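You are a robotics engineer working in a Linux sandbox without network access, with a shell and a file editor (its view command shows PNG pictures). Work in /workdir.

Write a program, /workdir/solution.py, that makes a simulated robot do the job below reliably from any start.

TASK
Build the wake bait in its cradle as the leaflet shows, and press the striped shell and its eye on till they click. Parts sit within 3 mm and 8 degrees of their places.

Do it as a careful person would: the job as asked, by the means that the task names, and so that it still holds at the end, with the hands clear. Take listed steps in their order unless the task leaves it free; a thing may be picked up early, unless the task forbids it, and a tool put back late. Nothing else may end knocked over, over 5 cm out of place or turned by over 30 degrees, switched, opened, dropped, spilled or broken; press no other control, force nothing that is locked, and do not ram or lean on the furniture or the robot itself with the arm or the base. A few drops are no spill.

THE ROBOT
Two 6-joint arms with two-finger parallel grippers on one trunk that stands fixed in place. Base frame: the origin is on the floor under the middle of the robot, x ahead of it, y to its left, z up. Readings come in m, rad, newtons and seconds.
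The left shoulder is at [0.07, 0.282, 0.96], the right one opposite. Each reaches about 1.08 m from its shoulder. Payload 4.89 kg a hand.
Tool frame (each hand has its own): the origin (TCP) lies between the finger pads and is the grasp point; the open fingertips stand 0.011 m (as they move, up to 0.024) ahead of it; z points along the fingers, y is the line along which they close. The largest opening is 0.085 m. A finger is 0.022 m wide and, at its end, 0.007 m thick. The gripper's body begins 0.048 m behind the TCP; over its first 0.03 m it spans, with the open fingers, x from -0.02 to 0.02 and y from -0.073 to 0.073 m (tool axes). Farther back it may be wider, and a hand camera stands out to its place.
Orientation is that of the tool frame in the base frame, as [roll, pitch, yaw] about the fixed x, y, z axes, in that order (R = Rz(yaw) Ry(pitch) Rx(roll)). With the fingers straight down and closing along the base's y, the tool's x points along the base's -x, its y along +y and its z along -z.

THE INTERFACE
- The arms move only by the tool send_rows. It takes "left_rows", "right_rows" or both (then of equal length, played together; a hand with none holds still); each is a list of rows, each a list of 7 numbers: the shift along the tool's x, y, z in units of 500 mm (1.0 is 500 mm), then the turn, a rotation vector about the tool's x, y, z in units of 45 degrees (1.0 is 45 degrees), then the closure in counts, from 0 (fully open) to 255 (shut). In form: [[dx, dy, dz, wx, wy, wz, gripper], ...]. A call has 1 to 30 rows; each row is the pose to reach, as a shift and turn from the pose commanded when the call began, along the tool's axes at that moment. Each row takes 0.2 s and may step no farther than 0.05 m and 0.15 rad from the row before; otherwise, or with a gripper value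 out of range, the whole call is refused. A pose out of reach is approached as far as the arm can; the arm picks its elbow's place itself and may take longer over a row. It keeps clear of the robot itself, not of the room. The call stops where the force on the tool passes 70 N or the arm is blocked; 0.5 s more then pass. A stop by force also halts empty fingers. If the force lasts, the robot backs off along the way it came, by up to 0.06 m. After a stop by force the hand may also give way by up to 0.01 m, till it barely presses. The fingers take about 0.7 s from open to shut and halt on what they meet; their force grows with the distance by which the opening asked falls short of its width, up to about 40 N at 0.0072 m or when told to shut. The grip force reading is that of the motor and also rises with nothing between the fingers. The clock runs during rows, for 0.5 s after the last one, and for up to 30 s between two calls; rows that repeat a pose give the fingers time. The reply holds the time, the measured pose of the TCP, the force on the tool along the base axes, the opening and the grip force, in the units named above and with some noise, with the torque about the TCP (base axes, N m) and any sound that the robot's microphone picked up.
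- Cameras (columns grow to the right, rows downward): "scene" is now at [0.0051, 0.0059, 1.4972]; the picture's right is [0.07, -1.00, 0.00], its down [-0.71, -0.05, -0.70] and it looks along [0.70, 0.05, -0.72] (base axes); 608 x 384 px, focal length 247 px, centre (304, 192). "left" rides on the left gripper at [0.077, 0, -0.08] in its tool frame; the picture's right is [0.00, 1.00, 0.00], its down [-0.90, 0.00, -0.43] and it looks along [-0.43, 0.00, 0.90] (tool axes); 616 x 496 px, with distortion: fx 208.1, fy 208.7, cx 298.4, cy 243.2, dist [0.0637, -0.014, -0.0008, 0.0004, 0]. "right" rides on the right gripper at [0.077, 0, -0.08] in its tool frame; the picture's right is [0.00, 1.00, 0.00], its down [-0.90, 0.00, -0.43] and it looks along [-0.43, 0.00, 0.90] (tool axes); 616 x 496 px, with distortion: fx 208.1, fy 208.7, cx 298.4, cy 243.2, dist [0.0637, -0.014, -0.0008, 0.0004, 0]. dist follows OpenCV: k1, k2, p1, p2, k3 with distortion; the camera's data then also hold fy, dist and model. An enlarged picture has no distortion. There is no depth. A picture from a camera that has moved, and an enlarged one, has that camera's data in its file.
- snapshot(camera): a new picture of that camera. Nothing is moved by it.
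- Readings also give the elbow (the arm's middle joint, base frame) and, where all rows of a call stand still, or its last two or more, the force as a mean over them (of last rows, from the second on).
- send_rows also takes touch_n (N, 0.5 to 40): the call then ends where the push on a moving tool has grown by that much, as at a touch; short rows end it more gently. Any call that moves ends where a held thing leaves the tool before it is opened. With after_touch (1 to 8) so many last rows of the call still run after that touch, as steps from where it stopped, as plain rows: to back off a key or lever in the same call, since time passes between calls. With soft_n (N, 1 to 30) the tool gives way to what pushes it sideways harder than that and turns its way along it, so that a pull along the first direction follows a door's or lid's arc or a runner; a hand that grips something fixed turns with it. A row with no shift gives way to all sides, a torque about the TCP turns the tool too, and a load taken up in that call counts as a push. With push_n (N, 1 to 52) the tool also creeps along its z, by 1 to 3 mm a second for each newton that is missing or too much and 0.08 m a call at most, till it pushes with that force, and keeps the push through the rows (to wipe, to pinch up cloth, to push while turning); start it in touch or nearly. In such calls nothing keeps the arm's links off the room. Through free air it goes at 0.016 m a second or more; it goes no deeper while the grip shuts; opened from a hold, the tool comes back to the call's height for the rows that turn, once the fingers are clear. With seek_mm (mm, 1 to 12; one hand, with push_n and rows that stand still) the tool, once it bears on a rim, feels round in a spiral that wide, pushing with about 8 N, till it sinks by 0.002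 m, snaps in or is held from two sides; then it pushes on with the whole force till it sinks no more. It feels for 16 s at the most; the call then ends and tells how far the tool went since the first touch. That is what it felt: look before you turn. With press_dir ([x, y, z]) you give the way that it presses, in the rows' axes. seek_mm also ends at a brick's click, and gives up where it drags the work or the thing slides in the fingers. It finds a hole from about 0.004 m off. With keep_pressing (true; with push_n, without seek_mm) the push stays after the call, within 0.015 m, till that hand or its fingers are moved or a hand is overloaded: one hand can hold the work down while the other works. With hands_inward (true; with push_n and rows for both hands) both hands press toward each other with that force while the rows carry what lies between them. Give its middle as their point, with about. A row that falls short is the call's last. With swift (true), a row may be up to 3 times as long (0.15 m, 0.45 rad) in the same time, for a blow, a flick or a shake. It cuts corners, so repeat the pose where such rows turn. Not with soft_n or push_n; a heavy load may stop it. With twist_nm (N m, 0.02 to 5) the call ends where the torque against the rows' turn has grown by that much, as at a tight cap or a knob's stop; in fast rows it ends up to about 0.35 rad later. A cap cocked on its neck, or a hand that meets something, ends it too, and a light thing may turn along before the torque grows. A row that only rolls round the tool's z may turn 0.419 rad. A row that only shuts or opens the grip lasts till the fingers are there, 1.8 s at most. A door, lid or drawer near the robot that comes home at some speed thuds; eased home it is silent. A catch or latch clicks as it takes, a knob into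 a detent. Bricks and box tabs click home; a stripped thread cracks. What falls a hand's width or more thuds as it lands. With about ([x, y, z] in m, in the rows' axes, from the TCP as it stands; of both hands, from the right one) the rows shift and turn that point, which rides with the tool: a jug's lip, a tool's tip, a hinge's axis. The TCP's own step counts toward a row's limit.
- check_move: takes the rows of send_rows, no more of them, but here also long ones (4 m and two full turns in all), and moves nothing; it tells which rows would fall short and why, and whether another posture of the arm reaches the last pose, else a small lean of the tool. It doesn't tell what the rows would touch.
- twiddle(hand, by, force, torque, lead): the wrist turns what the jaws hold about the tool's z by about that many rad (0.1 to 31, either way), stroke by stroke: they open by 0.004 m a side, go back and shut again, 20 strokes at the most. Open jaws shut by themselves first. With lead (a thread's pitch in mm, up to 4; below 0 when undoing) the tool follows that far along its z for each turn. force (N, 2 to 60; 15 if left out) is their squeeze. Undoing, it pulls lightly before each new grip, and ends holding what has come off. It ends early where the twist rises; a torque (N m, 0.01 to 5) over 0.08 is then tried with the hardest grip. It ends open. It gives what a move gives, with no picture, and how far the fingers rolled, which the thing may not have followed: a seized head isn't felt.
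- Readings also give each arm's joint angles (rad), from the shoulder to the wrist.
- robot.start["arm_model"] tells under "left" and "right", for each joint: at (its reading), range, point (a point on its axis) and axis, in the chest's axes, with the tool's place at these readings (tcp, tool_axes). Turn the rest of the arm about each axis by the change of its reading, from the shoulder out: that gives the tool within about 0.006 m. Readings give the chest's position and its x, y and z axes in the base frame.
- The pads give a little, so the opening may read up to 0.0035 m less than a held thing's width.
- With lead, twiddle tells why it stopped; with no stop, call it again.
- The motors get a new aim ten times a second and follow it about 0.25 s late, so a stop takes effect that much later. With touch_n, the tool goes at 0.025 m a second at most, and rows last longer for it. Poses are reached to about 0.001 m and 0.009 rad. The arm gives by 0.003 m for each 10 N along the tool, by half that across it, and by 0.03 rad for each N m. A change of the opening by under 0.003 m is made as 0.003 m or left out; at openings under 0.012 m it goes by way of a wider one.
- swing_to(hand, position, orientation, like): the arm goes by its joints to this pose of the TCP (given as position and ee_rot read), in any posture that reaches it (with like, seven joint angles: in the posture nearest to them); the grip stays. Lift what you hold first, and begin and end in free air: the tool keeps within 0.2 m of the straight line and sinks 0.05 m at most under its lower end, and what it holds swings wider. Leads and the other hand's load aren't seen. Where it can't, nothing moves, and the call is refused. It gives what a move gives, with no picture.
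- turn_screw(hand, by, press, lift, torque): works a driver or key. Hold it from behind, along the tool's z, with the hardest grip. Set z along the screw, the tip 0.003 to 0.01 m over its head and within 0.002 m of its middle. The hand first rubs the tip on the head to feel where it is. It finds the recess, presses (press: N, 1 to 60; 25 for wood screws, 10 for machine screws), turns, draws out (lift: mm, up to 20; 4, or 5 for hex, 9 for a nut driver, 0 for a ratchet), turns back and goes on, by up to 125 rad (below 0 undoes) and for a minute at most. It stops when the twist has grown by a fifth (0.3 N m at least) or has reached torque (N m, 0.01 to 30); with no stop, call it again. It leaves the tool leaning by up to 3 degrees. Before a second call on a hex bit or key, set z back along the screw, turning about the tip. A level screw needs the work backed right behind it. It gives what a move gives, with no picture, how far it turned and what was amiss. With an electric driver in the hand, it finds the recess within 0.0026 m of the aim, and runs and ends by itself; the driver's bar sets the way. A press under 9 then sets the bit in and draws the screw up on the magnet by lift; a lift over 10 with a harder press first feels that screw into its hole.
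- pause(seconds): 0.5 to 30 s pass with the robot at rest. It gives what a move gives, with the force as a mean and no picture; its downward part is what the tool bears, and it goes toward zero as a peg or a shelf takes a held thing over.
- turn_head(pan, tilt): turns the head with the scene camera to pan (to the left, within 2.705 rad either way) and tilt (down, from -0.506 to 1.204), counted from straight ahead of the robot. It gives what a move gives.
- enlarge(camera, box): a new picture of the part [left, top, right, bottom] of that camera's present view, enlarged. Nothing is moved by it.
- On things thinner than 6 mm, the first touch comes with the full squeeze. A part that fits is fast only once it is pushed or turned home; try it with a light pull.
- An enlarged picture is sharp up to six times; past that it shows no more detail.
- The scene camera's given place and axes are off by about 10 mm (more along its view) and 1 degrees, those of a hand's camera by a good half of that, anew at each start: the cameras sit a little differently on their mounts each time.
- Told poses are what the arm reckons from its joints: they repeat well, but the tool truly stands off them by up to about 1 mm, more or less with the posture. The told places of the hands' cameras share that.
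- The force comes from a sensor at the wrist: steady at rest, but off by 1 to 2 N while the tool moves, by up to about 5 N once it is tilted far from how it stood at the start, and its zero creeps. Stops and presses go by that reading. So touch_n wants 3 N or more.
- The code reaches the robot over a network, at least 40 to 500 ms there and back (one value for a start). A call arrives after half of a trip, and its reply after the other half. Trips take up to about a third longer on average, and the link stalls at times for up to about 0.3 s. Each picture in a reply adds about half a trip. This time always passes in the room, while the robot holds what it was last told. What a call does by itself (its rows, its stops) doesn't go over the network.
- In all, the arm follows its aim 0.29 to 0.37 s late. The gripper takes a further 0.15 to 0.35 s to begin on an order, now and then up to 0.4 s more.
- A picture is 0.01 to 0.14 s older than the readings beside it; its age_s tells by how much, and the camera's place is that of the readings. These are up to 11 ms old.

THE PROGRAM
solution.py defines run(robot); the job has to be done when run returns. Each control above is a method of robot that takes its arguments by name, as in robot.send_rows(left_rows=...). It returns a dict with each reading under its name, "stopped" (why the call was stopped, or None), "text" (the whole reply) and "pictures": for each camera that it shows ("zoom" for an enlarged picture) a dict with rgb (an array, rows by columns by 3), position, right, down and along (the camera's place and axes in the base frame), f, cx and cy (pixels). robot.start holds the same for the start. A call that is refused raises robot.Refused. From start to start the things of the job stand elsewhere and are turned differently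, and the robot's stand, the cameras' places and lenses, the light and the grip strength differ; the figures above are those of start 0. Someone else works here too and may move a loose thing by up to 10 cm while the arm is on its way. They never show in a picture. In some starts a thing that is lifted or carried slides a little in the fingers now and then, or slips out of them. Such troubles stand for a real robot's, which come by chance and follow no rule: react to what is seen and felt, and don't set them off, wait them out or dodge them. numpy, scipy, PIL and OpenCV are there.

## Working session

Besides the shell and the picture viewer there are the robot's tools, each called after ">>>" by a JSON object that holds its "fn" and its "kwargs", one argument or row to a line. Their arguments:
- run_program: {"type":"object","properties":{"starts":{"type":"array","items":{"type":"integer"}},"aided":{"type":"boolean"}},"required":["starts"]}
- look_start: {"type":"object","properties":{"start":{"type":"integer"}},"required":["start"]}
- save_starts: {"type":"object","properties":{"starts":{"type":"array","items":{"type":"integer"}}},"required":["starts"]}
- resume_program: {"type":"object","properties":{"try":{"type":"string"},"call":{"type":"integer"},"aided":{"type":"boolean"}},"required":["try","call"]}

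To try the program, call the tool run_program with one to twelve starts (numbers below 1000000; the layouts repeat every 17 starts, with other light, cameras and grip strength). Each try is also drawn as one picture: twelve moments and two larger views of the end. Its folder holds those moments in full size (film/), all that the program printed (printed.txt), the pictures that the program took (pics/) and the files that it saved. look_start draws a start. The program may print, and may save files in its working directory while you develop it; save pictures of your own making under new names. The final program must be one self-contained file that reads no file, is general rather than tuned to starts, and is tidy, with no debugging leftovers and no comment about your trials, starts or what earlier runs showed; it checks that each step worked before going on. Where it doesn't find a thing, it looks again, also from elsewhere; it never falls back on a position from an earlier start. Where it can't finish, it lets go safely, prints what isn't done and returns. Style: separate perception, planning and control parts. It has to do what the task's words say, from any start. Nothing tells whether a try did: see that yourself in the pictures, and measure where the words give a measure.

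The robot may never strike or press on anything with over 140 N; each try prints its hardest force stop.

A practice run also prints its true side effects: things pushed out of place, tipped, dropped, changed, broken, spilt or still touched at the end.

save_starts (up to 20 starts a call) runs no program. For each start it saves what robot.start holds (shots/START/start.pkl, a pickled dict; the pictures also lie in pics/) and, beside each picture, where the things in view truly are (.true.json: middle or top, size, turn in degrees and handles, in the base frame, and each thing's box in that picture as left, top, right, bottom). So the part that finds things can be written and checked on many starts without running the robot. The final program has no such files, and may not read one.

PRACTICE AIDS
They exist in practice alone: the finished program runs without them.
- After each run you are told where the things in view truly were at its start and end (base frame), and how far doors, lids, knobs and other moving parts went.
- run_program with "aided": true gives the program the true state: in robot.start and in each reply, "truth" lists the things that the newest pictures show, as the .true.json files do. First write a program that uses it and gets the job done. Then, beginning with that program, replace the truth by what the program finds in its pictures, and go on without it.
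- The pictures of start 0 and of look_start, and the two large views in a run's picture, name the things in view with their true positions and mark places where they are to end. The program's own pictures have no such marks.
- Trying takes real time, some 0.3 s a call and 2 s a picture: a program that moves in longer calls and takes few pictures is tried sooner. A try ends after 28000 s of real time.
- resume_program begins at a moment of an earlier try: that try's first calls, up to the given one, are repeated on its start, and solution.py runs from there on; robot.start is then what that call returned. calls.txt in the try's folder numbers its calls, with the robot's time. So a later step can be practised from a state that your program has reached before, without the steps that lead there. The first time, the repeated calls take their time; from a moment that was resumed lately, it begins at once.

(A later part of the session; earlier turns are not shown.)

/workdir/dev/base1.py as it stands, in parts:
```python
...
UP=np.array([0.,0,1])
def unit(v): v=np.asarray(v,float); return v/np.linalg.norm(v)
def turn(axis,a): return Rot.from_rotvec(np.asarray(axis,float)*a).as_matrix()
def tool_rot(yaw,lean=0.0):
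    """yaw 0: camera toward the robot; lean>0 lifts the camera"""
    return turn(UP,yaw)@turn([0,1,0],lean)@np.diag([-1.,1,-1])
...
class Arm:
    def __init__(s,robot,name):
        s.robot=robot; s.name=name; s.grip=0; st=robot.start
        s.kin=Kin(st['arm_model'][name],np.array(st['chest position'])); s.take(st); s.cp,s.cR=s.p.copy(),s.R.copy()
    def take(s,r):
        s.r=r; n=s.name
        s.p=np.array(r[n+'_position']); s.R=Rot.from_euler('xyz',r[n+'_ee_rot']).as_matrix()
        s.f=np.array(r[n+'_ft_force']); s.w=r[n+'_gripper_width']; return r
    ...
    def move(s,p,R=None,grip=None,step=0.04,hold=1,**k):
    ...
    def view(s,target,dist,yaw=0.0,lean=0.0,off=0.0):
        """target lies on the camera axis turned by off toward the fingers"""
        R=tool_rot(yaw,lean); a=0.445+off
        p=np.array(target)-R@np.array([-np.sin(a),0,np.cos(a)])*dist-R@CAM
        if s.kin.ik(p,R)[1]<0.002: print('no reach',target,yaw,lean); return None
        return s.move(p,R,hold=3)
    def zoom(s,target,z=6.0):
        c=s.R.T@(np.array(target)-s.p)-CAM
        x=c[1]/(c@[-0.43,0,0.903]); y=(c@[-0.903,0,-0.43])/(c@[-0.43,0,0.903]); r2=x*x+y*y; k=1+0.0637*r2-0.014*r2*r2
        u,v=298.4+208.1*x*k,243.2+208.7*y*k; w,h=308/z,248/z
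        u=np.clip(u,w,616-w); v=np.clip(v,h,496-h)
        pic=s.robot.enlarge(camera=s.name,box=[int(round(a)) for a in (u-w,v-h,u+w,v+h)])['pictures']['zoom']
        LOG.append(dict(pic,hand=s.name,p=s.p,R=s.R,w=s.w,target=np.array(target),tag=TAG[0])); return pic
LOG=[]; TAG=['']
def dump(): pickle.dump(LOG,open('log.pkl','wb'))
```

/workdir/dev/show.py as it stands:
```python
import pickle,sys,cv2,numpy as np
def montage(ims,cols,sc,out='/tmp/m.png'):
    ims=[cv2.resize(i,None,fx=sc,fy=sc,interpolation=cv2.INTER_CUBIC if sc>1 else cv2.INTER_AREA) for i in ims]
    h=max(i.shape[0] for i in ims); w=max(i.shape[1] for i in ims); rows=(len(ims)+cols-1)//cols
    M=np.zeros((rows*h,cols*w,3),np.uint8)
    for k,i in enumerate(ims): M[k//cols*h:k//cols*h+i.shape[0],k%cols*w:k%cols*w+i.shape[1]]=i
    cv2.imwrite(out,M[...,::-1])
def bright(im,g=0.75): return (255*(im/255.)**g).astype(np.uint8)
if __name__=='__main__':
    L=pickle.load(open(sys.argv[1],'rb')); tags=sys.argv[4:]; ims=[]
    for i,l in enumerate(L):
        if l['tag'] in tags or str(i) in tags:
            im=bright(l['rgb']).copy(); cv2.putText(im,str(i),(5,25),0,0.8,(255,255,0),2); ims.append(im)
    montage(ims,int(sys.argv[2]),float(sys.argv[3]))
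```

View /tmp/m.png

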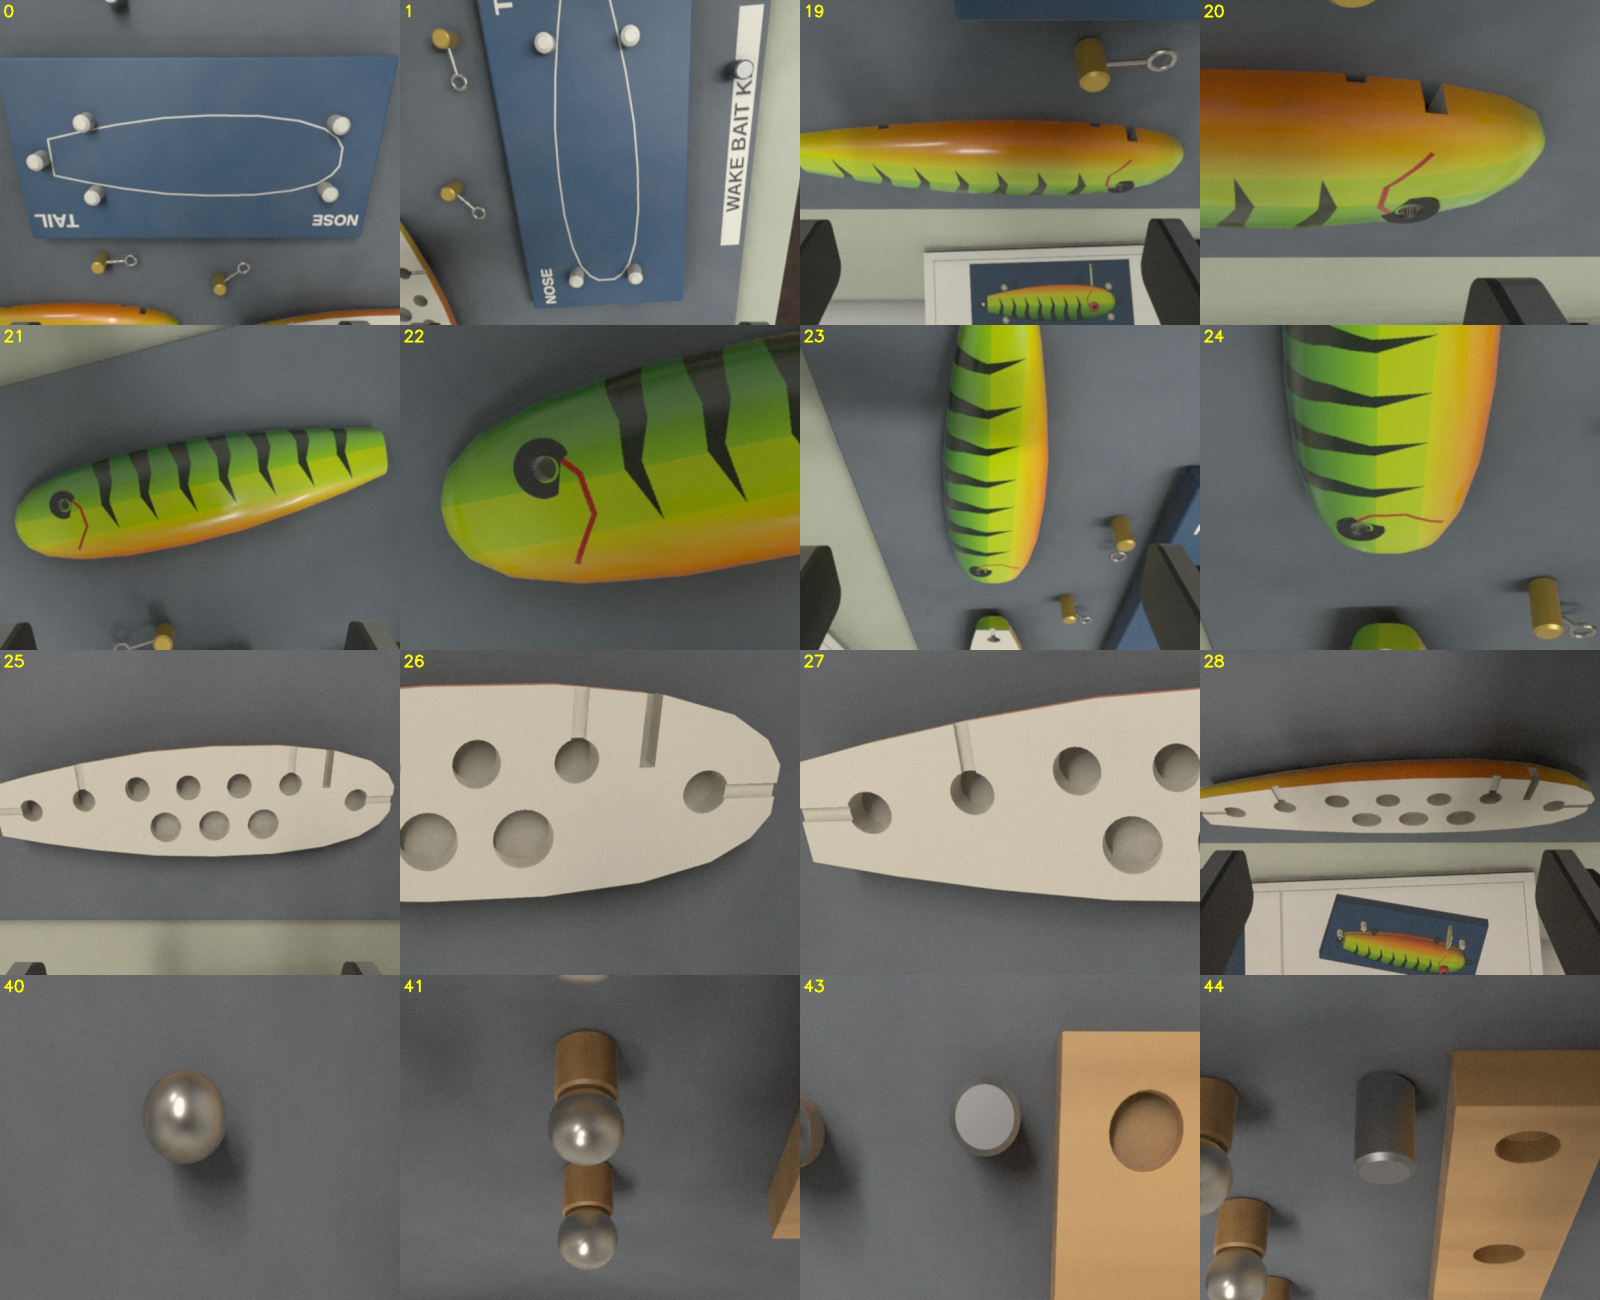

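View /tmp/m2.png

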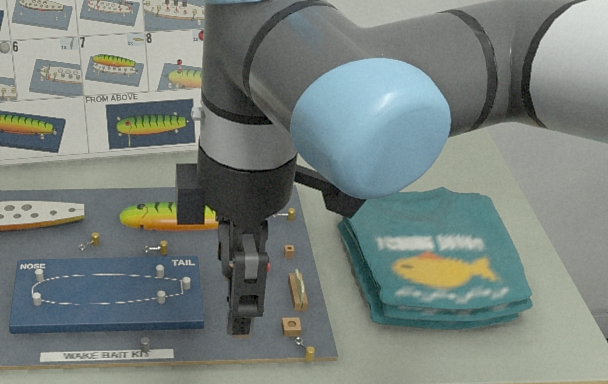

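```bash
cd /workdir; cat > dev/meas.py <<'E'
exec(open('/workdir/dev/base1.py').read())
from scipy.optimize import least_squares
from scipy.ndimage import map_coordinates, gaussian_filter1d
import sys; sys.path.insert(0,'/workdir/dev')
from show import montage,bright
class View:
    def __init__(s,pic,cal=np.zeros(6)):
        s.pic=pic; s.rgb=pic['rgb']; s.f=pic['f']; s.c=np.array([pic['cx'],pic['cy']])
        s.A0=Rot.from_matrix(np.array([pic['right'],pic['down'],pic['along']]).T).as_matrix(); s.o0=np.array(pic['position']); s.set(cal)
        s.img=cv2.GaussianBlur(s.rgb.astype(np.float32),(0,0),0.8)
    def set(s,cal): s.A=s.A0@Rot.from_rotvec(cal[3:6]).as_matrix(); s.o=s.o0+s.A0@cal[:3]; return s
    def px(s,P): q=(np.asarray(P)-s.o)@s.A; return q[...,:2]/q[...,2:]*s.f+s.c-0.5
    def ray(s,uv): uv=np.asarray(uv,float); d=np.concatenate([(uv+0.5-s.c)/s.f,np.ones(uv.shape[:-1]+(1,))],-1); return d@s.A.T
    def at(s,uv,z): d=s.ray(uv); return s.o+d*((z-s.o[2])/d[...,2:])
    def edges(s,P,T,L,pol=0):
        a=s.px(P); t=s.px(P+T*1e-4)-a; t/=np.linalg.norm(t,axis=1)[:,None]; n=np.c_[t[:,1],-t[:,0]]
        k=np.arange(-L-3,L+3.1,0.5); g=a[:,None]+n[:,None]*k[None,:,None]
        pr=cv2.remap(s.img,g[...,0].astype(np.float32),g[...,1].astype(np.float32),cv2.INTER_LINEAR,borderMode=cv2.BORDER_REPLICATE)
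        d=gaussian_filter1d(pr,1.5,axis=1,order=1)*2
        m=np.linalg.norm(d,axis=2) if pol==0 else np.maximum(0,pol*d.sum(2)/1.7)
        w=m*np.exp(-0.5*(k/L)**2); w[:,:6]=0; w[:,-6:]=0; i=w.argmax(1).clip(1,len(k)-2); r=np.arange(len(a))
        den=m[r,i-1]-2*m[r,i]+m[r,i+1]; off=k[i]+0.5*np.clip(0.5*(m[r,i-1]-m[r,i+1])/np.minimum(den,-1e-6),-1,1)
        h,wd=s.rgb.shape[:2]; ok=(a[:,0]>L)&(a[:,0]<wd-L)&(a[:,1]>L)&(a[:,1]<h-L)
        return a+n*off[:,None],n,m[r,i]*ok
def ortho(v,O,ex,ey,w,h,res=0.0002):
    X,Y=np.meshgrid(np.arange(-w/2,w/2,res),np.arange(h/2,-h/2,-res)); g=v.px(O+X[...,None]*ex+Y[...,None]*ey).astype(np.float32)
    return cv2.remap(v.rgb,g[...,0],g[...,1],cv2.INTER_LINEAR)
def circle(c,r,n=36):
    a=np.arange(n)*2*np.pi/n; return np.c_[c[0]+r*np.cos(a),c[1]+r*np.sin(a),np.full(n,c[2])],np.c_[-np.sin(a),np.cos(a),0*a]
E
cat > /tmp/t.py <<'E'
exec(open('dev/meas.py').read())
L=pickle.load(open('runs/004_start1/log.pkl','rb'))
V=[View(l) for l in L if l['tag']=='pocketed']
O=np.array([0.891,0.155,0.767]); R=turn(UP,np.radians(-88))
ims=[ortho(V[i],O,R[:,0],R[:,1],0.22,0.08,0.00025) for i in (0,6,9,12)]
for im in ims:
    for x in range(0,880,40): im[:,x]=im[:,x]//2
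    for y in range(0,320,40): im[y]=im[y]//2
montage(ims,2,1)
E
python3 /tmp/t.py
```

```text
(no output)
```

View /tmp/m.png

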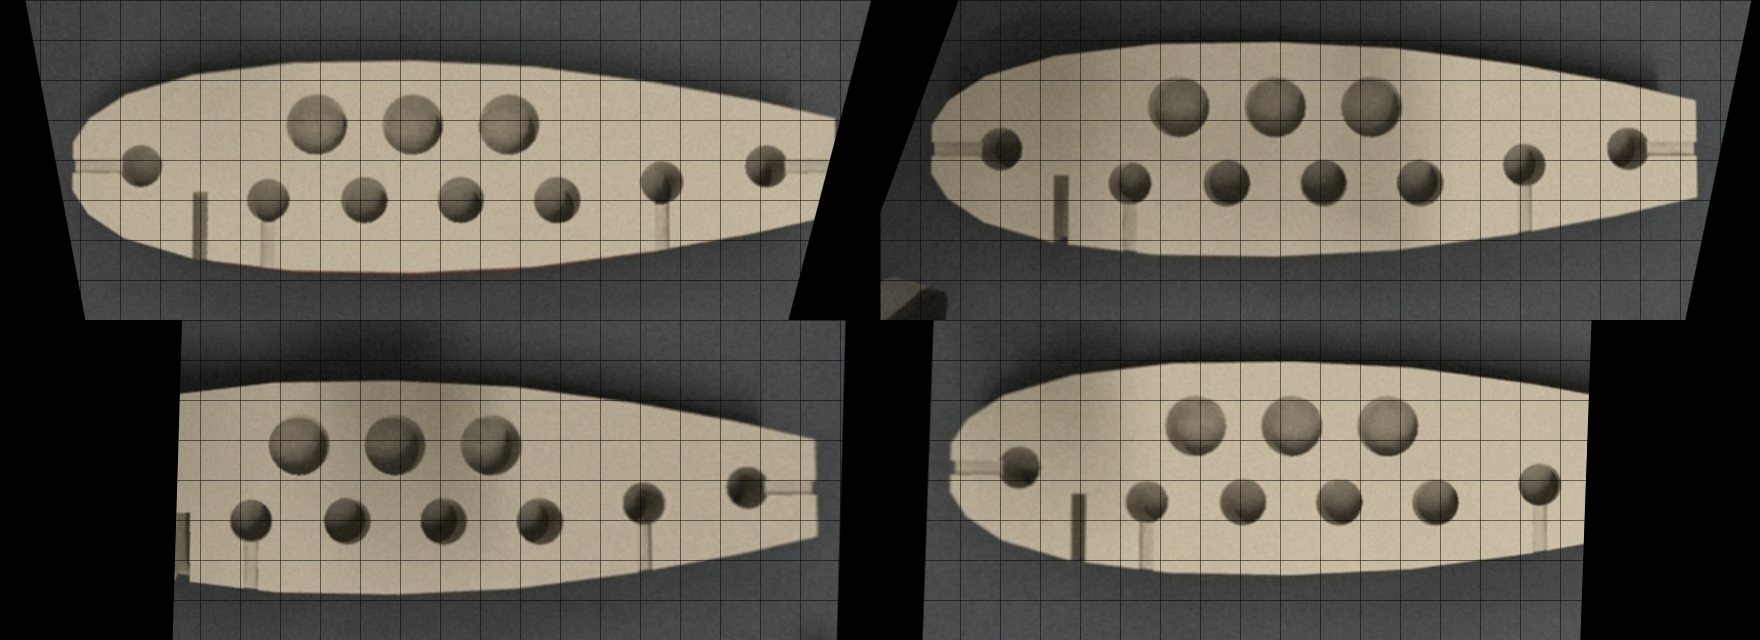

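```bash
cd /workdir; cat > /tmp/t.py <<'E'
exec(open('dev/meas.py').read())
L=pickle.load(open('runs/004_start1/log.pkl','rb'))
V=[View(l) for l in L if l['tag']=='pocketed']
H=np.array([[-78,0,5.2],[-46,-8.5,5.2],[52,-4,5.2],[78,0,5.2],[-22,-8.5,5.7],[2,-8.5,5.7],[26,-8.5,5.7],[-34,10.5,7.5],[-10,10.5,7.5],[14,10.5,7.5]])*1e-3
O=np.array([0.891,0.155,0.767]); R0=turn(UP,np.radians(-88))
def model(x,H):
    R=R0@Rot.from_rotvec(x[9:12]).as_matrix(); Ps,Ts=zip(*[circle([h[0],h[1],0],h[2]) for h in H])
    return np.vstack(Ps)@R.T+O+x[6:9],np.vstack(Ts)@R.T
x=np.zeros(12); x[:2]=0
# coarse: per-view shift search
def score(v,x,d):
    P,T=model(x,H); N=np.cross(T,UP); g=v.img.sum(2); a=v.px(P+d+N*0.001); b=v.px(P+d-N*0.001)
    return (map_coordinates(g,a.T[::-1],order=0,mode='nearest')-map_coordinates(g,b.T[::-1],order=0,mode='nearest')).mean()
ds=[np.array([a,b,0])*1e-3 for a in np.arange(-8,8.1,.7) for b in np.arange(-8,8.1,.7)]
D=[max(ds,key=lambda d:score(v,x,d)) for v in V]
for it in range(5):
    P,T=model(x,H); M=[v.set(x[:6]).edges(P+(D[i] if it==0 else 0),T,5 if it<2 else 3) for i,v in enumerate(V)]
    free=it>1
    def res(y):
        Hh=H+ (y[12:].reshape(-1,3) if free else 0); P,T=model(y,Hh); r=[]
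        for v,(e,n,m) in zip(V,M): r.append((((v.set(y[:6]).px(P)-e)*n).sum(1))[m>6])
        if free: r.append(np.array([y[12],y[13],y[12+10],y[12+9]*SC])*1e6)
        return np.concatenate(r)
    SC=1
    o=least_squares(res,np.r_[x,np.zeros(30 if free else 0)],loss='soft_l1',f_scale=0.5,x_scale=1e-3); x=o.x[:12]
    if free: H=H+o.x[12:].reshape(-1,3)
    print(x*1e3,np.median(abs(o.fun)))
print(H*1e3)
P,T=model(x,H)
for v in V:
    e,n,m=v.set(x[:6]).edges(P,T,4); r=((v.px(P)-e)*n).sum(1); k=m>6; print(np.linalg.lstsq(n[k],r[k],rcond=None)[0]/v.f*np.linalg.norm(v.o-O)*1e3,end=' ')
R=R0@Rot.from_rotvec(x[9:12]).as_matrix(); Oc=O+x[6:9]
np.save('/tmp/calL.npy',x[:6])
# outline
xs=np.array([-95,-91,-82,-65,-40,-10,20,50,75,95])*1e-3; ys=np.array([6,12,18,23,26,26.5,25,21,17,12])*1e-3
for sg in(1,-1):
  for i in range(len(xs)-1):
    t=np.linspace(.2,.8,12)[:,None]; A=np.array([xs[i],sg*ys[i],0]); B=np.array([xs[i+1],sg*ys[i+1],0]); P=(A+(B-A)*t)@R.T+Oc; T=np.tile(unit(R@(B-A)),(12,1)); pts=[]
    for v in [V[k] for k in (0,1,2,6,7,8,9,12)]:
        e,n,m=v.edges(P,T,7); d=v.ray(e); Q=v.o+d*(((Oc-v.o)@R[:,2])/(d@R[:,2]))[:,None]; pts.append(((Q-Oc)@R)[m>12])
    pts=np.vstack(pts); c=np.polyfit(pts[:,0],pts[:,1],1); k=abs(np.polyval(c,pts[:,0])-pts[:,1])<4e-4;c=np.polyfit(pts[k,0],pts[k,1],1); print(xs[i:i+2]*1e3,np.polyval(c,xs[i:i+2])*1e3)
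im=ortho(V[7],Oc+R[:,0]*-0.07,R[:,0],R[:,1],0.06,0.06,0.0001); im2=ortho(V[1],Oc+R[:,0]*-0.07,R[:,0],R[:,1],0.06,0.06,0.0001);im3=ortho(V[8],Oc+R[:,0]*0.07,R[:,0],R[:,1],0.06,0.06,0.0001)
ims=[bright(a) for a in (im,im2,im3)]
for a in ims: a[::50]//=2; a[:,::50]//=2
montage(ims,3,1)
E
python3 /tmp/t.py
```

```text
[  0.9777   1.0458   1.546   -2.2317   7.961   -0.2208   0.6757  -0.6749  -0.2974 -25.8393  -0.2734   1.875 ] 0.2638487222050674
[  0.9745   1.073    1.5397  -2.1281   7.9596  -0.1273   0.6743  -0.6746  -0.2845 -25.2376  -0.1684   1.7683] 0.26469414253939527
[  0.8526   1.0349   1.5734  -2.2776   8.6101  -0.3679   0.6698  -0.658   -0.2997 -26.9573  -0.2971   2.088 ] 0.2524131246261824
[  0.839    1.0479   1.5882  -2.1928   8.6828  -0.3751   0.6698  -0.6637  -0.3059 -27.1062  -0.2537   2.1103] 0.249998553458225
[  0.8405   1.0655   1.5947  -2.0944   8.6737  -0.3665   0.6705  -0.6629  -0.3079 -27.208   -0.2396   2.0951] 0.25189711847911284
[[-77.9996   0.       5.2734]
 [-45.9689  -8.4693   5.2589]
 [ 51.9865  -3.9817   5.2606]
 [ 77.9996  -0.       5.2505]
 [-21.9914  -8.4695   5.7676]
 [  2.0054  -8.5122   5.7558]
 [ 26.0139  -8.476    5.7619]
 [-33.975   10.4912   7.5489]
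 [-10.0069  10.4843   7.5473]
 [ 14.0062  10.4833   7.5557]]
[-0.0132  0.1178] [-0.0016  0.0814] [-0.09    0.0969] [-0.0454  0.0095] [ 0.0444 -0.0366] [-0.0467 -0.0367] [-0.0046 -0.035 ] [-0.0116 -0.0671] [ 0.0347 -0.0824] [-0.031   0.0173] [-0.0187 -0.0245] [-0.0551 -0.0277] [0.0761 0.0888] [0.1031 0.036 ] [0.1278 0.1373] [-95. -91.] [ 6.0689 12.0756]
[-91. -82.] [12.0571 18.0729]
[-82. -65.] [18.0742 23.063 ]
[-65. -40.] [23.0803 26.0954]
[-40. -10.] [26.0953 26.5816]
[-10.  20.] [26.5911 25.0859]
[20. 50.] [25.0853 21.0932]
[50. 75.] [21.0995 16.5417]
[75. 95.] [16.5591 11.9931]
[-95. -91.] [ -6.1703 -12.1421]
[-91. -82.] [-12.1251 -18.1241]
[-82. -65.] [-18.1186 -23.1106]
[-65. -40.] [-23.2058 -25.9891]
[-40. -10.] [-26.1194 -26.6215]
[-10.  20.] [-26.6206 -25.1237]
[20. 50.] [-25.1338 -21.1296]
[50. 75.] [-21.106  -16.6758]
[75. 95.] [-16.6726 -12.0945]
```

View /tmp/m.png

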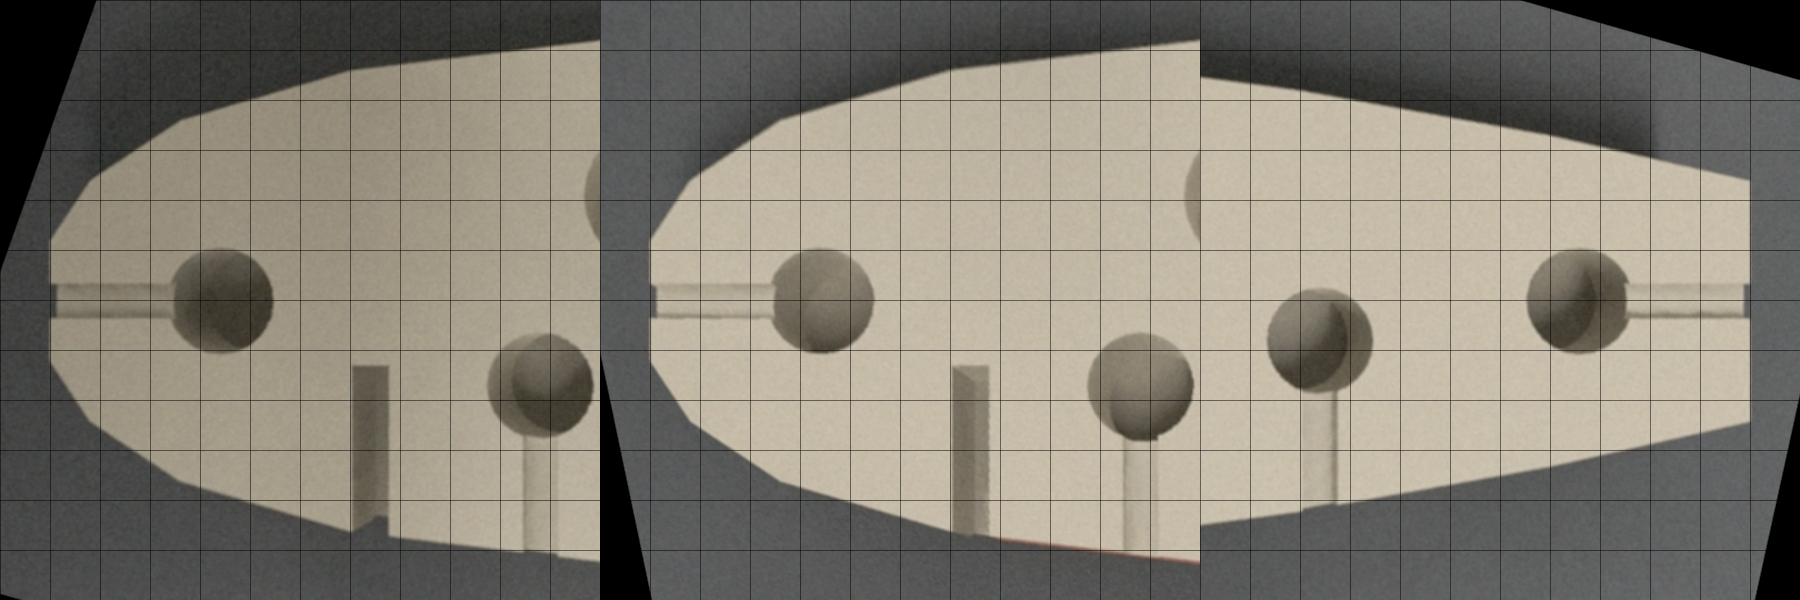

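```bash
cd /workdir; cat > /tmp/t.py <<'E'
exec(open('dev/meas.py').read())
L=pickle.load(open('runs/004_start1/log.pkl','rb'))
V=[View(l) for l in L if l['tag']=='cradle']
O=np.array([0.736,0.025,0.764]); R0=turn(UP,np.radians(-90))
xs=np.array([-95,-91,-82,-65,-40,-10,20,50,75,95])*1e-3; ys=np.array([6,12,18,23,26,26.5,25,21,16.5,12])*1e-3
poly=np.c_[np.r_[xs,xs[::-1]],np.r_[ys,-ys[::-1]],np.zeros(20)]
def along(poly,step):
    P=[];T=[]
    for a,b in zip(poly,np.roll(poly,-1,0)):
        n=max(1,int(np.linalg.norm(b-a)/step)); t=(np.arange(n)[:,None]+.5)/n; P.append(a+(b-a)*t); T.append(np.tile(unit(b-a),(n,1)))
    return np.vstack(P),np.vstack(T)
P0,T0=along(poly,0.003)
def model(x):
    R=R0@Rot.from_rotvec(x[9:12]).as_matrix(); return (P0*[1+x[12],1+x[13],1])@R.T+O+x[6:9],T0@R.T
x=np.zeros(14)
def score(v,d):
    P,T=model(x); g=v.img[...,0]; return map_coordinates(g,v.px(P+d).T[::-1],order=0,mode='nearest').mean()
ds=[np.array([a,b,0])*1e-3 for a in np.arange(-10,10.1,.5) for b in np.arange(-10,10.1,.5)]
D=[max(ds,key=lambda d:score(v,d)) for v in V]
for it in range(5):
    P,T=model(x); M=[]
    for i,v in enumerate(V):
        v.set(x[:6]); Q=P+(D[i] if it==0 else 0); e1,n,m1=v.edges(Q,T,4,1); e2,n,m2=v.edges(Q,T,4,-1); M.append(((e1+e2)/2,n,np.minimum(m1,m2)))
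    def res(y):
        P,T=model(y); return np.concatenate([(((v.set(y[:6]).px(P)-e)*n).sum(1))[m>6] for v,(e,n,m) in zip(V,M)])
    o=least_squares(res,x,loss='soft_l1',f_scale=0.3,x_scale=1e-3); x=o.x
print(x*1e3,np.median(abs(o.fun))); np.save('/tmp/calR.npy',x[:6])
R=R0@Rot.from_rotvec(x[9:12]).as_matrix(); Oc=O+x[6:9]
for v in V: v.set(x[:6])
ims=[bright(ortho(V[i],Oc+[0,0,dz],R[:,0],R[:,1],0.26,0.13,0.0003333)) for i,dz in((0,0),(2,0),(0,0.78-Oc[2]),(2,0.78-Oc[2]))]
for a in ims: a[15::30]//=2; a[:,::30]//=2
montage(ims,2,1)
E
python3 /tmp/t.py
```

```text
[ 4.0973 -2.854   7.2506  0.298  -8.2795 11.0682  0.3412 -0.2024  0.8766  0.7916  0.9904 -7.888   4.6405  5.2295] 0.09127894489427213
```

View /tmp/m.png

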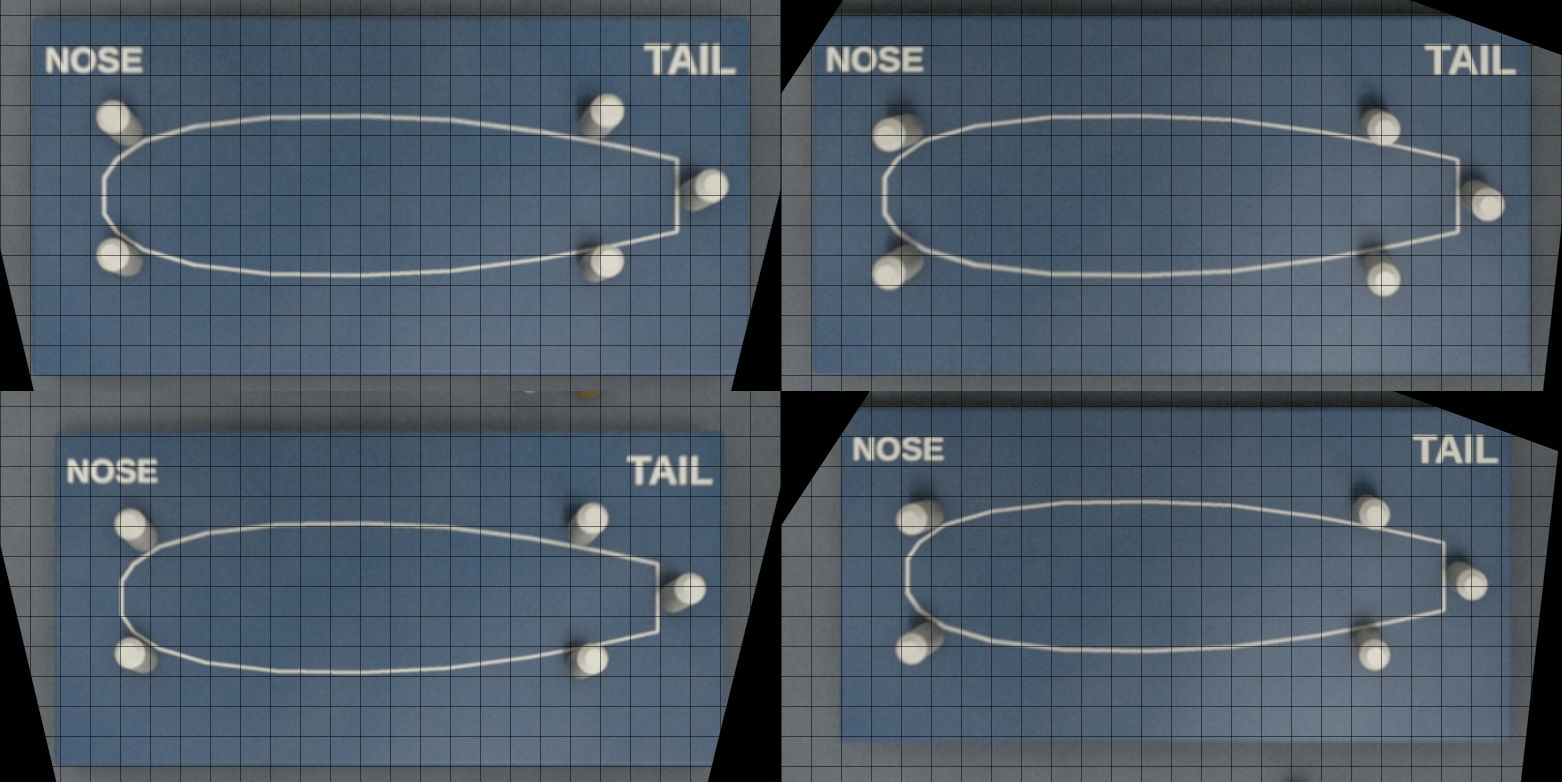

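```bash
cd /workdir; cat >> dev/meas.py <<'E'
xs=np.array([-95,-91,-82,-65,-40,-10,20,50,75,95])*1e-3; ys=np.array([6,12,18,23,26,26.5,25,21,16.5,12])*1e-3
poly=np.c_[np.r_[xs,xs[::-1]],np.r_[ys,-ys[::-1]],np.zeros(20)]
def along(poly,step):
    P=[];T=[]
    for a,b in zip(poly,np.roll(poly,-1,0)):
        n=max(1,int(np.linalg.norm(b-a)/step)); t=(np.arange(n)[:,None]+.5)/n; P.append(a+(b-a)*t); T.append(np.tile(unit(b-a),(n,1)))
    return np.vstack(P),np.vstack(T)
def draw(v,P,im,col=(0,255,255),sc=1):
    for u in v.px(P): cv2.circle(im,(int((u[0]+.5)*sc*16-8),int((u[1]+.5)*sc*16-8)),12,col,-1,cv2.LINE_AA,4)
    return im
def tri(vs,uvs):
    A=np.zeros((3,3)); b=np.zeros(3)
    for v,uv in zip(vs,uvs):
        d=unit(v.ray(uv)); M=np.eye(3)-np.outer(d,d); A+=M; b+=M@v.o
    return np.linalg.solve(A,b)
E
cat > /tmp/t.py <<'E'
exec(open('dev/meas.py').read())
L=pickle.load(open('runs/004_start1/log.pkl','rb'))
V=[View(l) for l in L if l['tag']=='cradle']
O=np.array([0.736,0.025,0.764]); R0=turn(UP,np.radians(-90))
P0,T0=along(poly,0.003)
def model(x):
    R=R0@Rot.from_rotvec(x[9:12]).as_matrix(); return P0@R.T+O+x[6:9],T0@R.T
x=np.r_[np.load('/tmp/calR.npy'),np.array([0.3412,-0.2024,0.8766,0.7916,0.9904,-7.888])*1e-3]
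P,T=model(x); M=[]
for i,v in enumerate(V):
    v.set(x[:6]); e1,n,m1=v.edges(P,T,4,1); e2,n,m2=v.edges(P,T,4,-1); M.append(((e1+e2)/2,n,np.minimum(m1,m2)))
def res(y):
    P,T=model(y); return np.concatenate([(((v.set(y[:6]).px(P)-e)*n).sum(1))[m>6] for v,(e,n,m) in zip(V,M)]+[y[11:12]*1e4])
o=least_squares(res,x,loss='soft_l1',f_scale=0.3,x_scale=1e-3); x=o.x
print(x*1e3,np.median(abs(o.fun))); cal=x[:6]; np.save('/tmp/calR2.npy',cal)
R=R0@Rot.from_rotvec(x[9:12]).as_matrix(); Oc=O+x[6:9]
for v in V: v.set(cal)
# pegs
for c in ([-87,21.5],[-87,-21.5],[67,23.5],[67,-23.5],[100.7,0]):
    y=np.r_[np.array(c)*1e-3,0.016,0.003]
    for it in range(4):
        P,T=circle(y[:3],y[3],24); M=[v.edges(P@R.T+Oc,T@R.T,2) for v in V]
        f=lambda y: np.concatenate([(((v.px(circle(y[:3],y[3],24)[0]@R.T+Oc)-e)*n).sum(1))[m>3] for v,(e,n,m) in zip(V,M)])
        y=least_squares(f,y,loss='cauchy',f_scale=0.3,x_scale=1e-3).x
    print('peg',y*1e3)
W=[View(l,cal) for l in L]
ims=[ortho(W[7],np.array([0.73,-0.2215,0.768]),np.array([1.,0,0]),UP,0.06,0.05,0.0001),ortho(W[8],np.array([0.73,-0.2185,0.768]),np.array([1.,0,0]),UP,0.06,0.05,0.0001),ortho(W[13],np.array([0.819,-0.038,0.758]),turn(UP,np.radians(95))[:,0],UP,0.06,0.05,0.0001)]
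ims+=[ortho(W[10],np.array([0.778,-0.183,0.756]),np.array([0.,1,0]),np.cross(unit(W[10].o-[0.778,-0.183,0.756]),[0,1,0]),0.03,0.025,0.00005)]
Os=np.array([0.891,-0.085,0.749]); Rs=turn(UP,np.radians(-92))
ims+=[ortho(W[22],Os-Rs[:,0]*0.07+UP*0.014,Rs[:,0],Rs[:,1],0.06,0.05,0.0001),ortho(W[20],Os-Rs[:,0]*0.07+UP*0.014,Rs[:,0],Rs[:,1],0.06,0.05,0.0001)]
ims=[bright(a) for a in ims]
for a in ims: a[::50]//=2; a[:,::50]//=2
montage(ims,3,1)
print([np.degrees(np.arcsin(unit(W[i].o-L[i]['target'])[2])) for i in (7,10,13,20,22)])
E
python3 /tmp/t.py
```

```text
[ 3.5348 -3.3414  8.9157  0.3896 -4.5689  4.1759  0.3498 -0.1062  0.2869  0.2573 -1.0593 -0.002 ] 0.11680038766251397
peg [-87.7826  21.265   14.6229   3.6695]
peg [-88.0191 -22.0888  14.2182   3.6779]
peg [68.6523 22.6786 12.9676  4.1718]
peg [ 67.9397 -23.5054  14.3101   3.018 ]
peg [101.3262  -0.3517  14.1469   3.6838]
[np.float64(28.47932425531392), np.float64(28.514609788741915), np.float64(28.576152247587476), np.float64(27.599311303832817), np.float64(70.81818608617834)]
```

View /tmp/m.png

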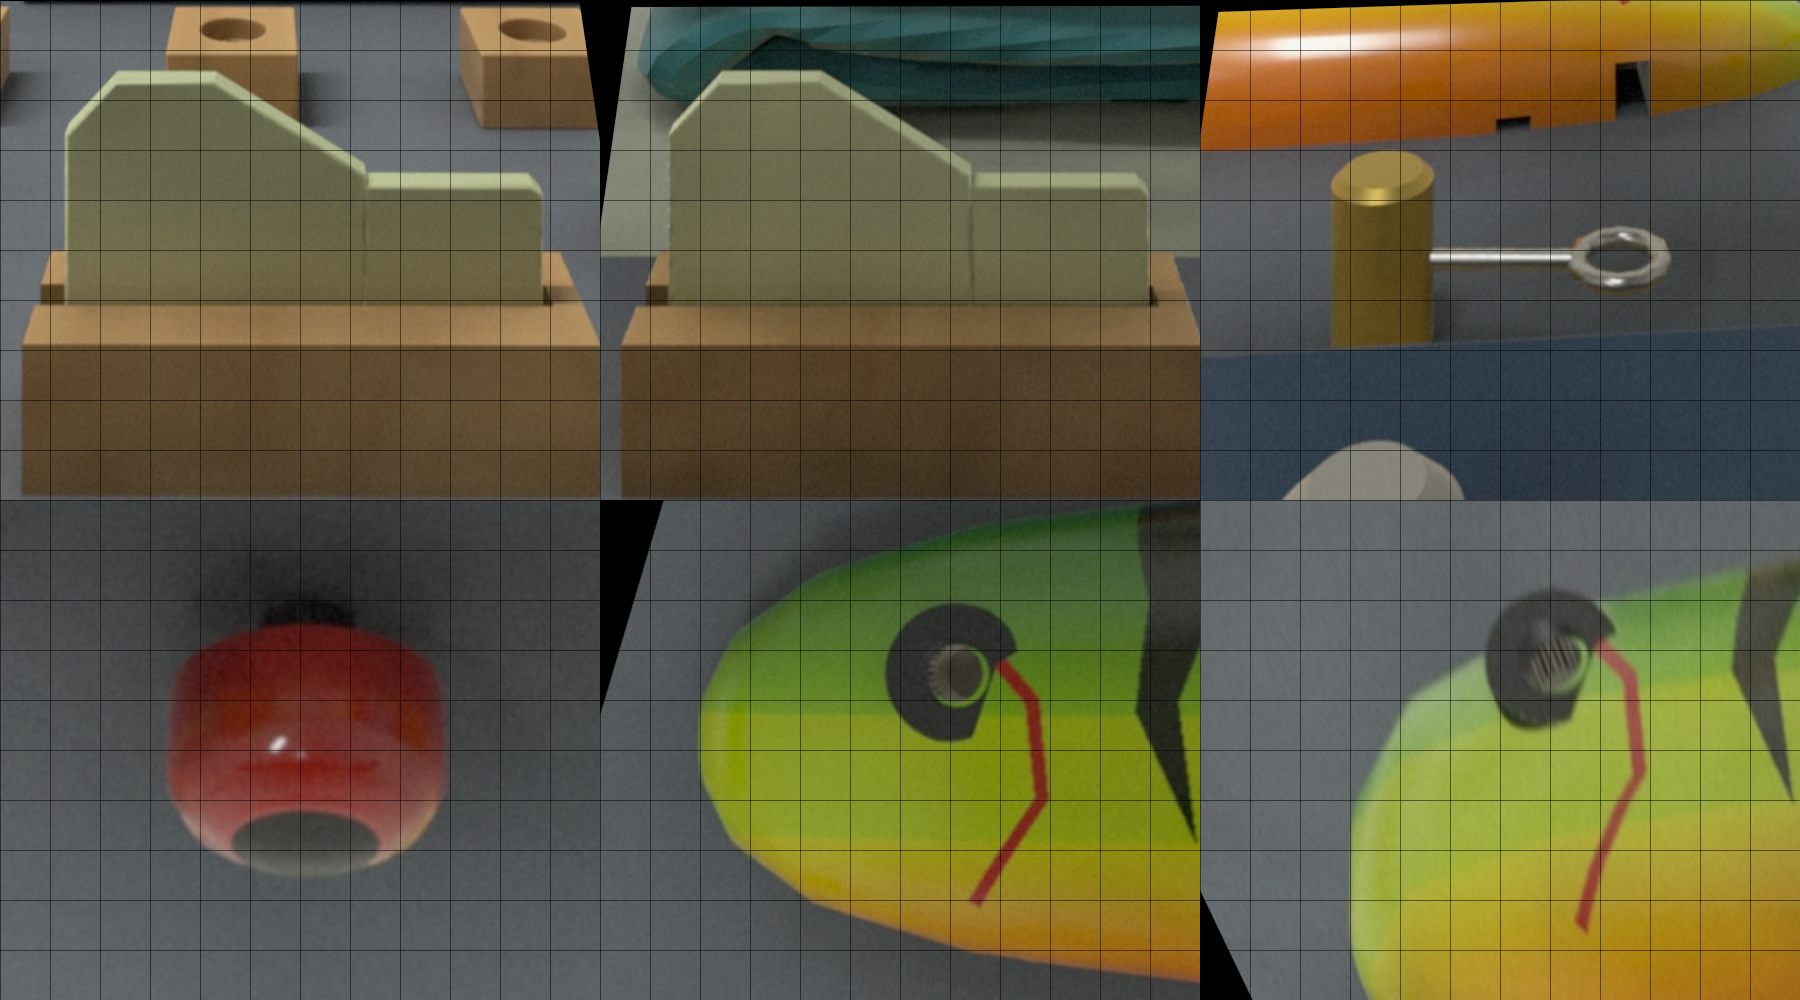

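```bash
cd /workdir; cat > dev/e3.py <<'E'
def run(robot):
    L=Arm(robot,'left'); R=Arm(robot,'right')
    L.move([0.55,0.45,1.05])
    # touch tests on the mat
    for g in (0,100,170,215,255):
        R.move([0.685,-0.1,0.80] if g==0 else [0.685,-0.1,0.785],tool_rot(np.pi/2),grip=g if g else 60,hold=3)
        r=R.move([0.685,-0.1,0.755],step=0.002,touch_n=4,hold=0)
        print(R.grip,R.w,R.p,R.f,r['stopped']); r=R.take(robot.pause(seconds=1)); print('   ',R.p,r['right_mean force'],r['right_finger_force'])
    R.move([0.685,-0.1,0.85],grip=0); R.move([0.6,-0.12,0.93],tool_rot(0),hold=3)
    T=np.array([0.6,-0.12,0.95])
    L.move([0.6,0.25,1.1],tool_rot(-np.pi/2,-0.9))
    L.view(T,0.3,-np.pi/2,-1.1,0)
    TAG[0]='side'; L.zoom(T+[-0.02,0,0.06],2.2); LOG[-1]['other']=(R.p,R.R,R.w); L.zoom(T-[0,0,0.01],6); LOG[-1]['other']=(R.p,R.R,R.w)
    TAG[0]='front'
    for g in (0,100,200,222,255):
        R.move([0.6,-0.12,0.93],tool_rot(np.pi/2),grip=g,hold=5); print(g,R.w,R.r['right_finger_force'])
        L.zoom(T+[0,0,0.01],4.5);LOG[-1]['other']=(R.p,R.R,R.w)
        if g in (200,222): TAG[0]='own'; R.zoom(R.p+R.R[:,2]*0.015,5); TAG[0]='front'
    dump()
E
cat dev/base1.py dev/e3.py > solution.py
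```

```text
(no output)
```

>>> {"fn": "run_program", "kwargs": {
  "starts": [1]
}}

```text
start 1: the program ran to its end; ended at 61 s after 34 calls; force stops 0; side effects: none; picture: runs/005_start1/film.png
truly, at the start (base frame, m): lure cradle middle [0.736, 0.025, 0.764], turned -90.0 degrees; pocketed lure shell middle [0.891, 0.155, 0.758], turned -88.0 degrees; ballast slug middle [0.682, 0.314, 0.749], turned 82.0 degrees; rattle ball middle [0.671, 0.205, 0.767], turned -90.0 degrees; ballast slug middle [0.645, -0.021, 0.758], turned 158.0 degrees; rattle ball middle [0.721, 0.205, 0.767], turned -90.0 degrees; ballast slug middle [0.669, 0.239, 0.758], turned -146.0 degrees; rattle ball middle [0.771, 0.205, 0.767], turned -90.0 degrees; hook hanger middle [0.885, -0.222, 0.758], turned 86.0 degrees; hook hanger middle [0.819, -0.038, 0.758], turned 95.0 degrees; hook hanger middle [0.832, 0.052, 0.758], turned 130.0 degrees; hook hanger middle [0.635, -0.213, 0.758], turned 25.0 degrees; diving lip middle [0.73, -0.22, 0.768], turned -90.0 degrees; striped lure shell middle [0.891, -0.085, 0.758], turned -92.0 degrees; lure eye middle [0.778, -0.183, 0.756], turned 37.0 degrees; teal t-shirt middle [0.776, 0.464, 0.779], its own corners (two of the hem, then the upper outer ends) [[0.771, 0.383, 0.746], [0.753, 0.459, 0.745], [0.874, 0.48, 0.745], [0.703, 0.403, 0.747]], the middle of its top edge [0.829, 0.555, 0.746], 17% lying open
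truly, at the end (base frame, m): lure cradle middle [0.736, 0.025, 0.764], turned -90.0 degrees; pocketed lure shell middle [0.891, 0.155, 0.758], turned -88.0 degrees; ballast slug middle [0.682, 0.314, 0.749], turned 82.0 degrees; rattle ball middle [0.671, 0.205, 0.767], turned -90.0 degrees; ballast slug middle [0.645, -0.021, 0.758], turned 158.0 degrees; rattle ball middle [0.721, 0.205, 0.767], turned -90.0 degrees; ballast slug middle [0.669, 0.239, 0.758], turned -146.0 degrees; rattle ball middle [0.771, 0.205, 0.767], turned -90.0 degrees; hook hanger middle [0.885, -0.222, 0.758], turned 86.0 degrees; hook hanger middle [0.819, -0.038, 0.758], turned 95.0 degrees; hook hanger middle [0.832, 0.052, 0.758], turned 130.0 degrees; hook hanger middle [0.635, -0.213, 0.758], turned 25.0 degrees; diving lip middle [0.73, -0.22, 0.768], turned -90.0 degrees; striped lure shell middle [0.891, -0.085, 0.758], turned -92.0 degrees; lure eye middle [0.778, -0.183, 0.756], turned 37.0 degrees; wake bait kit board middle [0.796, 0.025, 0.752], turned -90.0 degrees
STOP stopped in row 12 (right hand): the force on the tool changed by as much as was asked; the commanded pose now lies on the row's line, as far along as the tool got []
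60 0.0652 [ 0.6851 -0.0997  0.782 ] [-0.2 -0.3  1. ] stopped in row 12 (right hand): the force on the tool changed by as much as was asked; the commanded pose now lies on the row's line, as far along as the tool got
    [ 0.6852 -0.0997  0.782 ] [-0.47, -0.1, 0.89] 0.0
STOP stopped in row 3 (right hand): the force on the tool changed by as much as was asked; the commanded pose now lies on the row's line, as far along as the tool got []
100 0.0524 [ 0.6852 -0.0999  0.7845] [0.3 0.2 0.7] stopped in row 3 (right hand): the force on the tool changed by as much as was asked; the commanded pose now lies on the row's line, as far along as the tool got
    [ 0.6852 -0.0999  0.7845] [-0.31, 0.06, 0.53] 0.0
STOP stopped in row 3 (right hand): the force on the tool changed by as much as was asked; the commanded pose now lies on the row's line, as far along as the tool got []
170 0.0284 [ 0.6853 -0.1004  0.7879] [ 0.4 -0.3  0. ] stopped in row 3 (right hand): the force on the tool changed by as much as was asked; the commanded pose now lies on the row's line, as far along as the tool got
    [ 0.6844 -0.1001  0.788 ] [0.32, 0.25, 0.1] 0.0
STOP stopped in row 3 (right hand): the force on the tool changed by as much as was asked; the commanded pose now lies on the row's line, as far along as the tool got []
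215 0.0132 [ 0.6853 -0.1002  0.7886] [0.5 0.  0.5] stopped in row 3 (right hand): the force on the tool changed by as much as was asked; the commanded pose now lies on the row's line, as far along as the tool got
    [ 0.6842 -0.0999  0.7885] [0.43, -0.08, 0.54] 0.0
STOP stopped in row 2 (right hand): the force on the tool changed by as much as was asked; the commanded pose now lies on the row's line, as far along as the tool got []
255 0.0 [ 0.6842 -0.1     0.7882] [0.1 0.2 1. ] stopped in row 2 (right hand): the force on the tool changed by as much as was asked; the commanded pose now lies on the row's line, as far along as the tool got
    [ 0.6843 -0.0999  0.7882] [-0.07, 0.12, 0.41] 30.9
0 0.0848 0.0
100 0.052 0.1
200 0.018 0.1
222 0.0108 0.0
255 0.0 33.2
```

```bash
cd /workdir; cat > /tmp/t.py <<'E'
exec(open('dev/meas.py').read())
L=pickle.load(open('runs/005_start1/log.pkl','rb')); cal=np.load('/tmp/calL.npy'); ims=[]
def g(a,n): a=bright(a,0.55); a[::n]//=2; a[:,::n]//=2; return a
p,R,w=L[0]['other']; ims.append(g(ortho(View(L[0],cal),p+R@[0,0,-0.08],R[:,0],-R[:,2],0.24,0.24,0.0005),20))
ims.append(g(ortho(View(L[1],cal),p+R@[0,0.046,-0.01],R[:,0],-R[:,2],0.06,0.06,0.000125),40))
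for i in (2,3,6):
    p,R,w=L[i]['other']; x=np.sign((L[i]['position']-p)@R[:,0]); ims.append(g(ortho(View(L[i],cal),p+R@[0.011*x,0,-0.03],R[:,1],-R[:,2],0.12,0.12,0.00025),40))
ims.append(bright(L[7]['rgb'])[10:490,60:540])
montage(ims,3,1); print([l['tag'] for l in L])
E
python3 /tmp/t.py
```

```text
['side', 'side', 'front', 'front', 'front', 'own', 'front', 'own', 'front']
```

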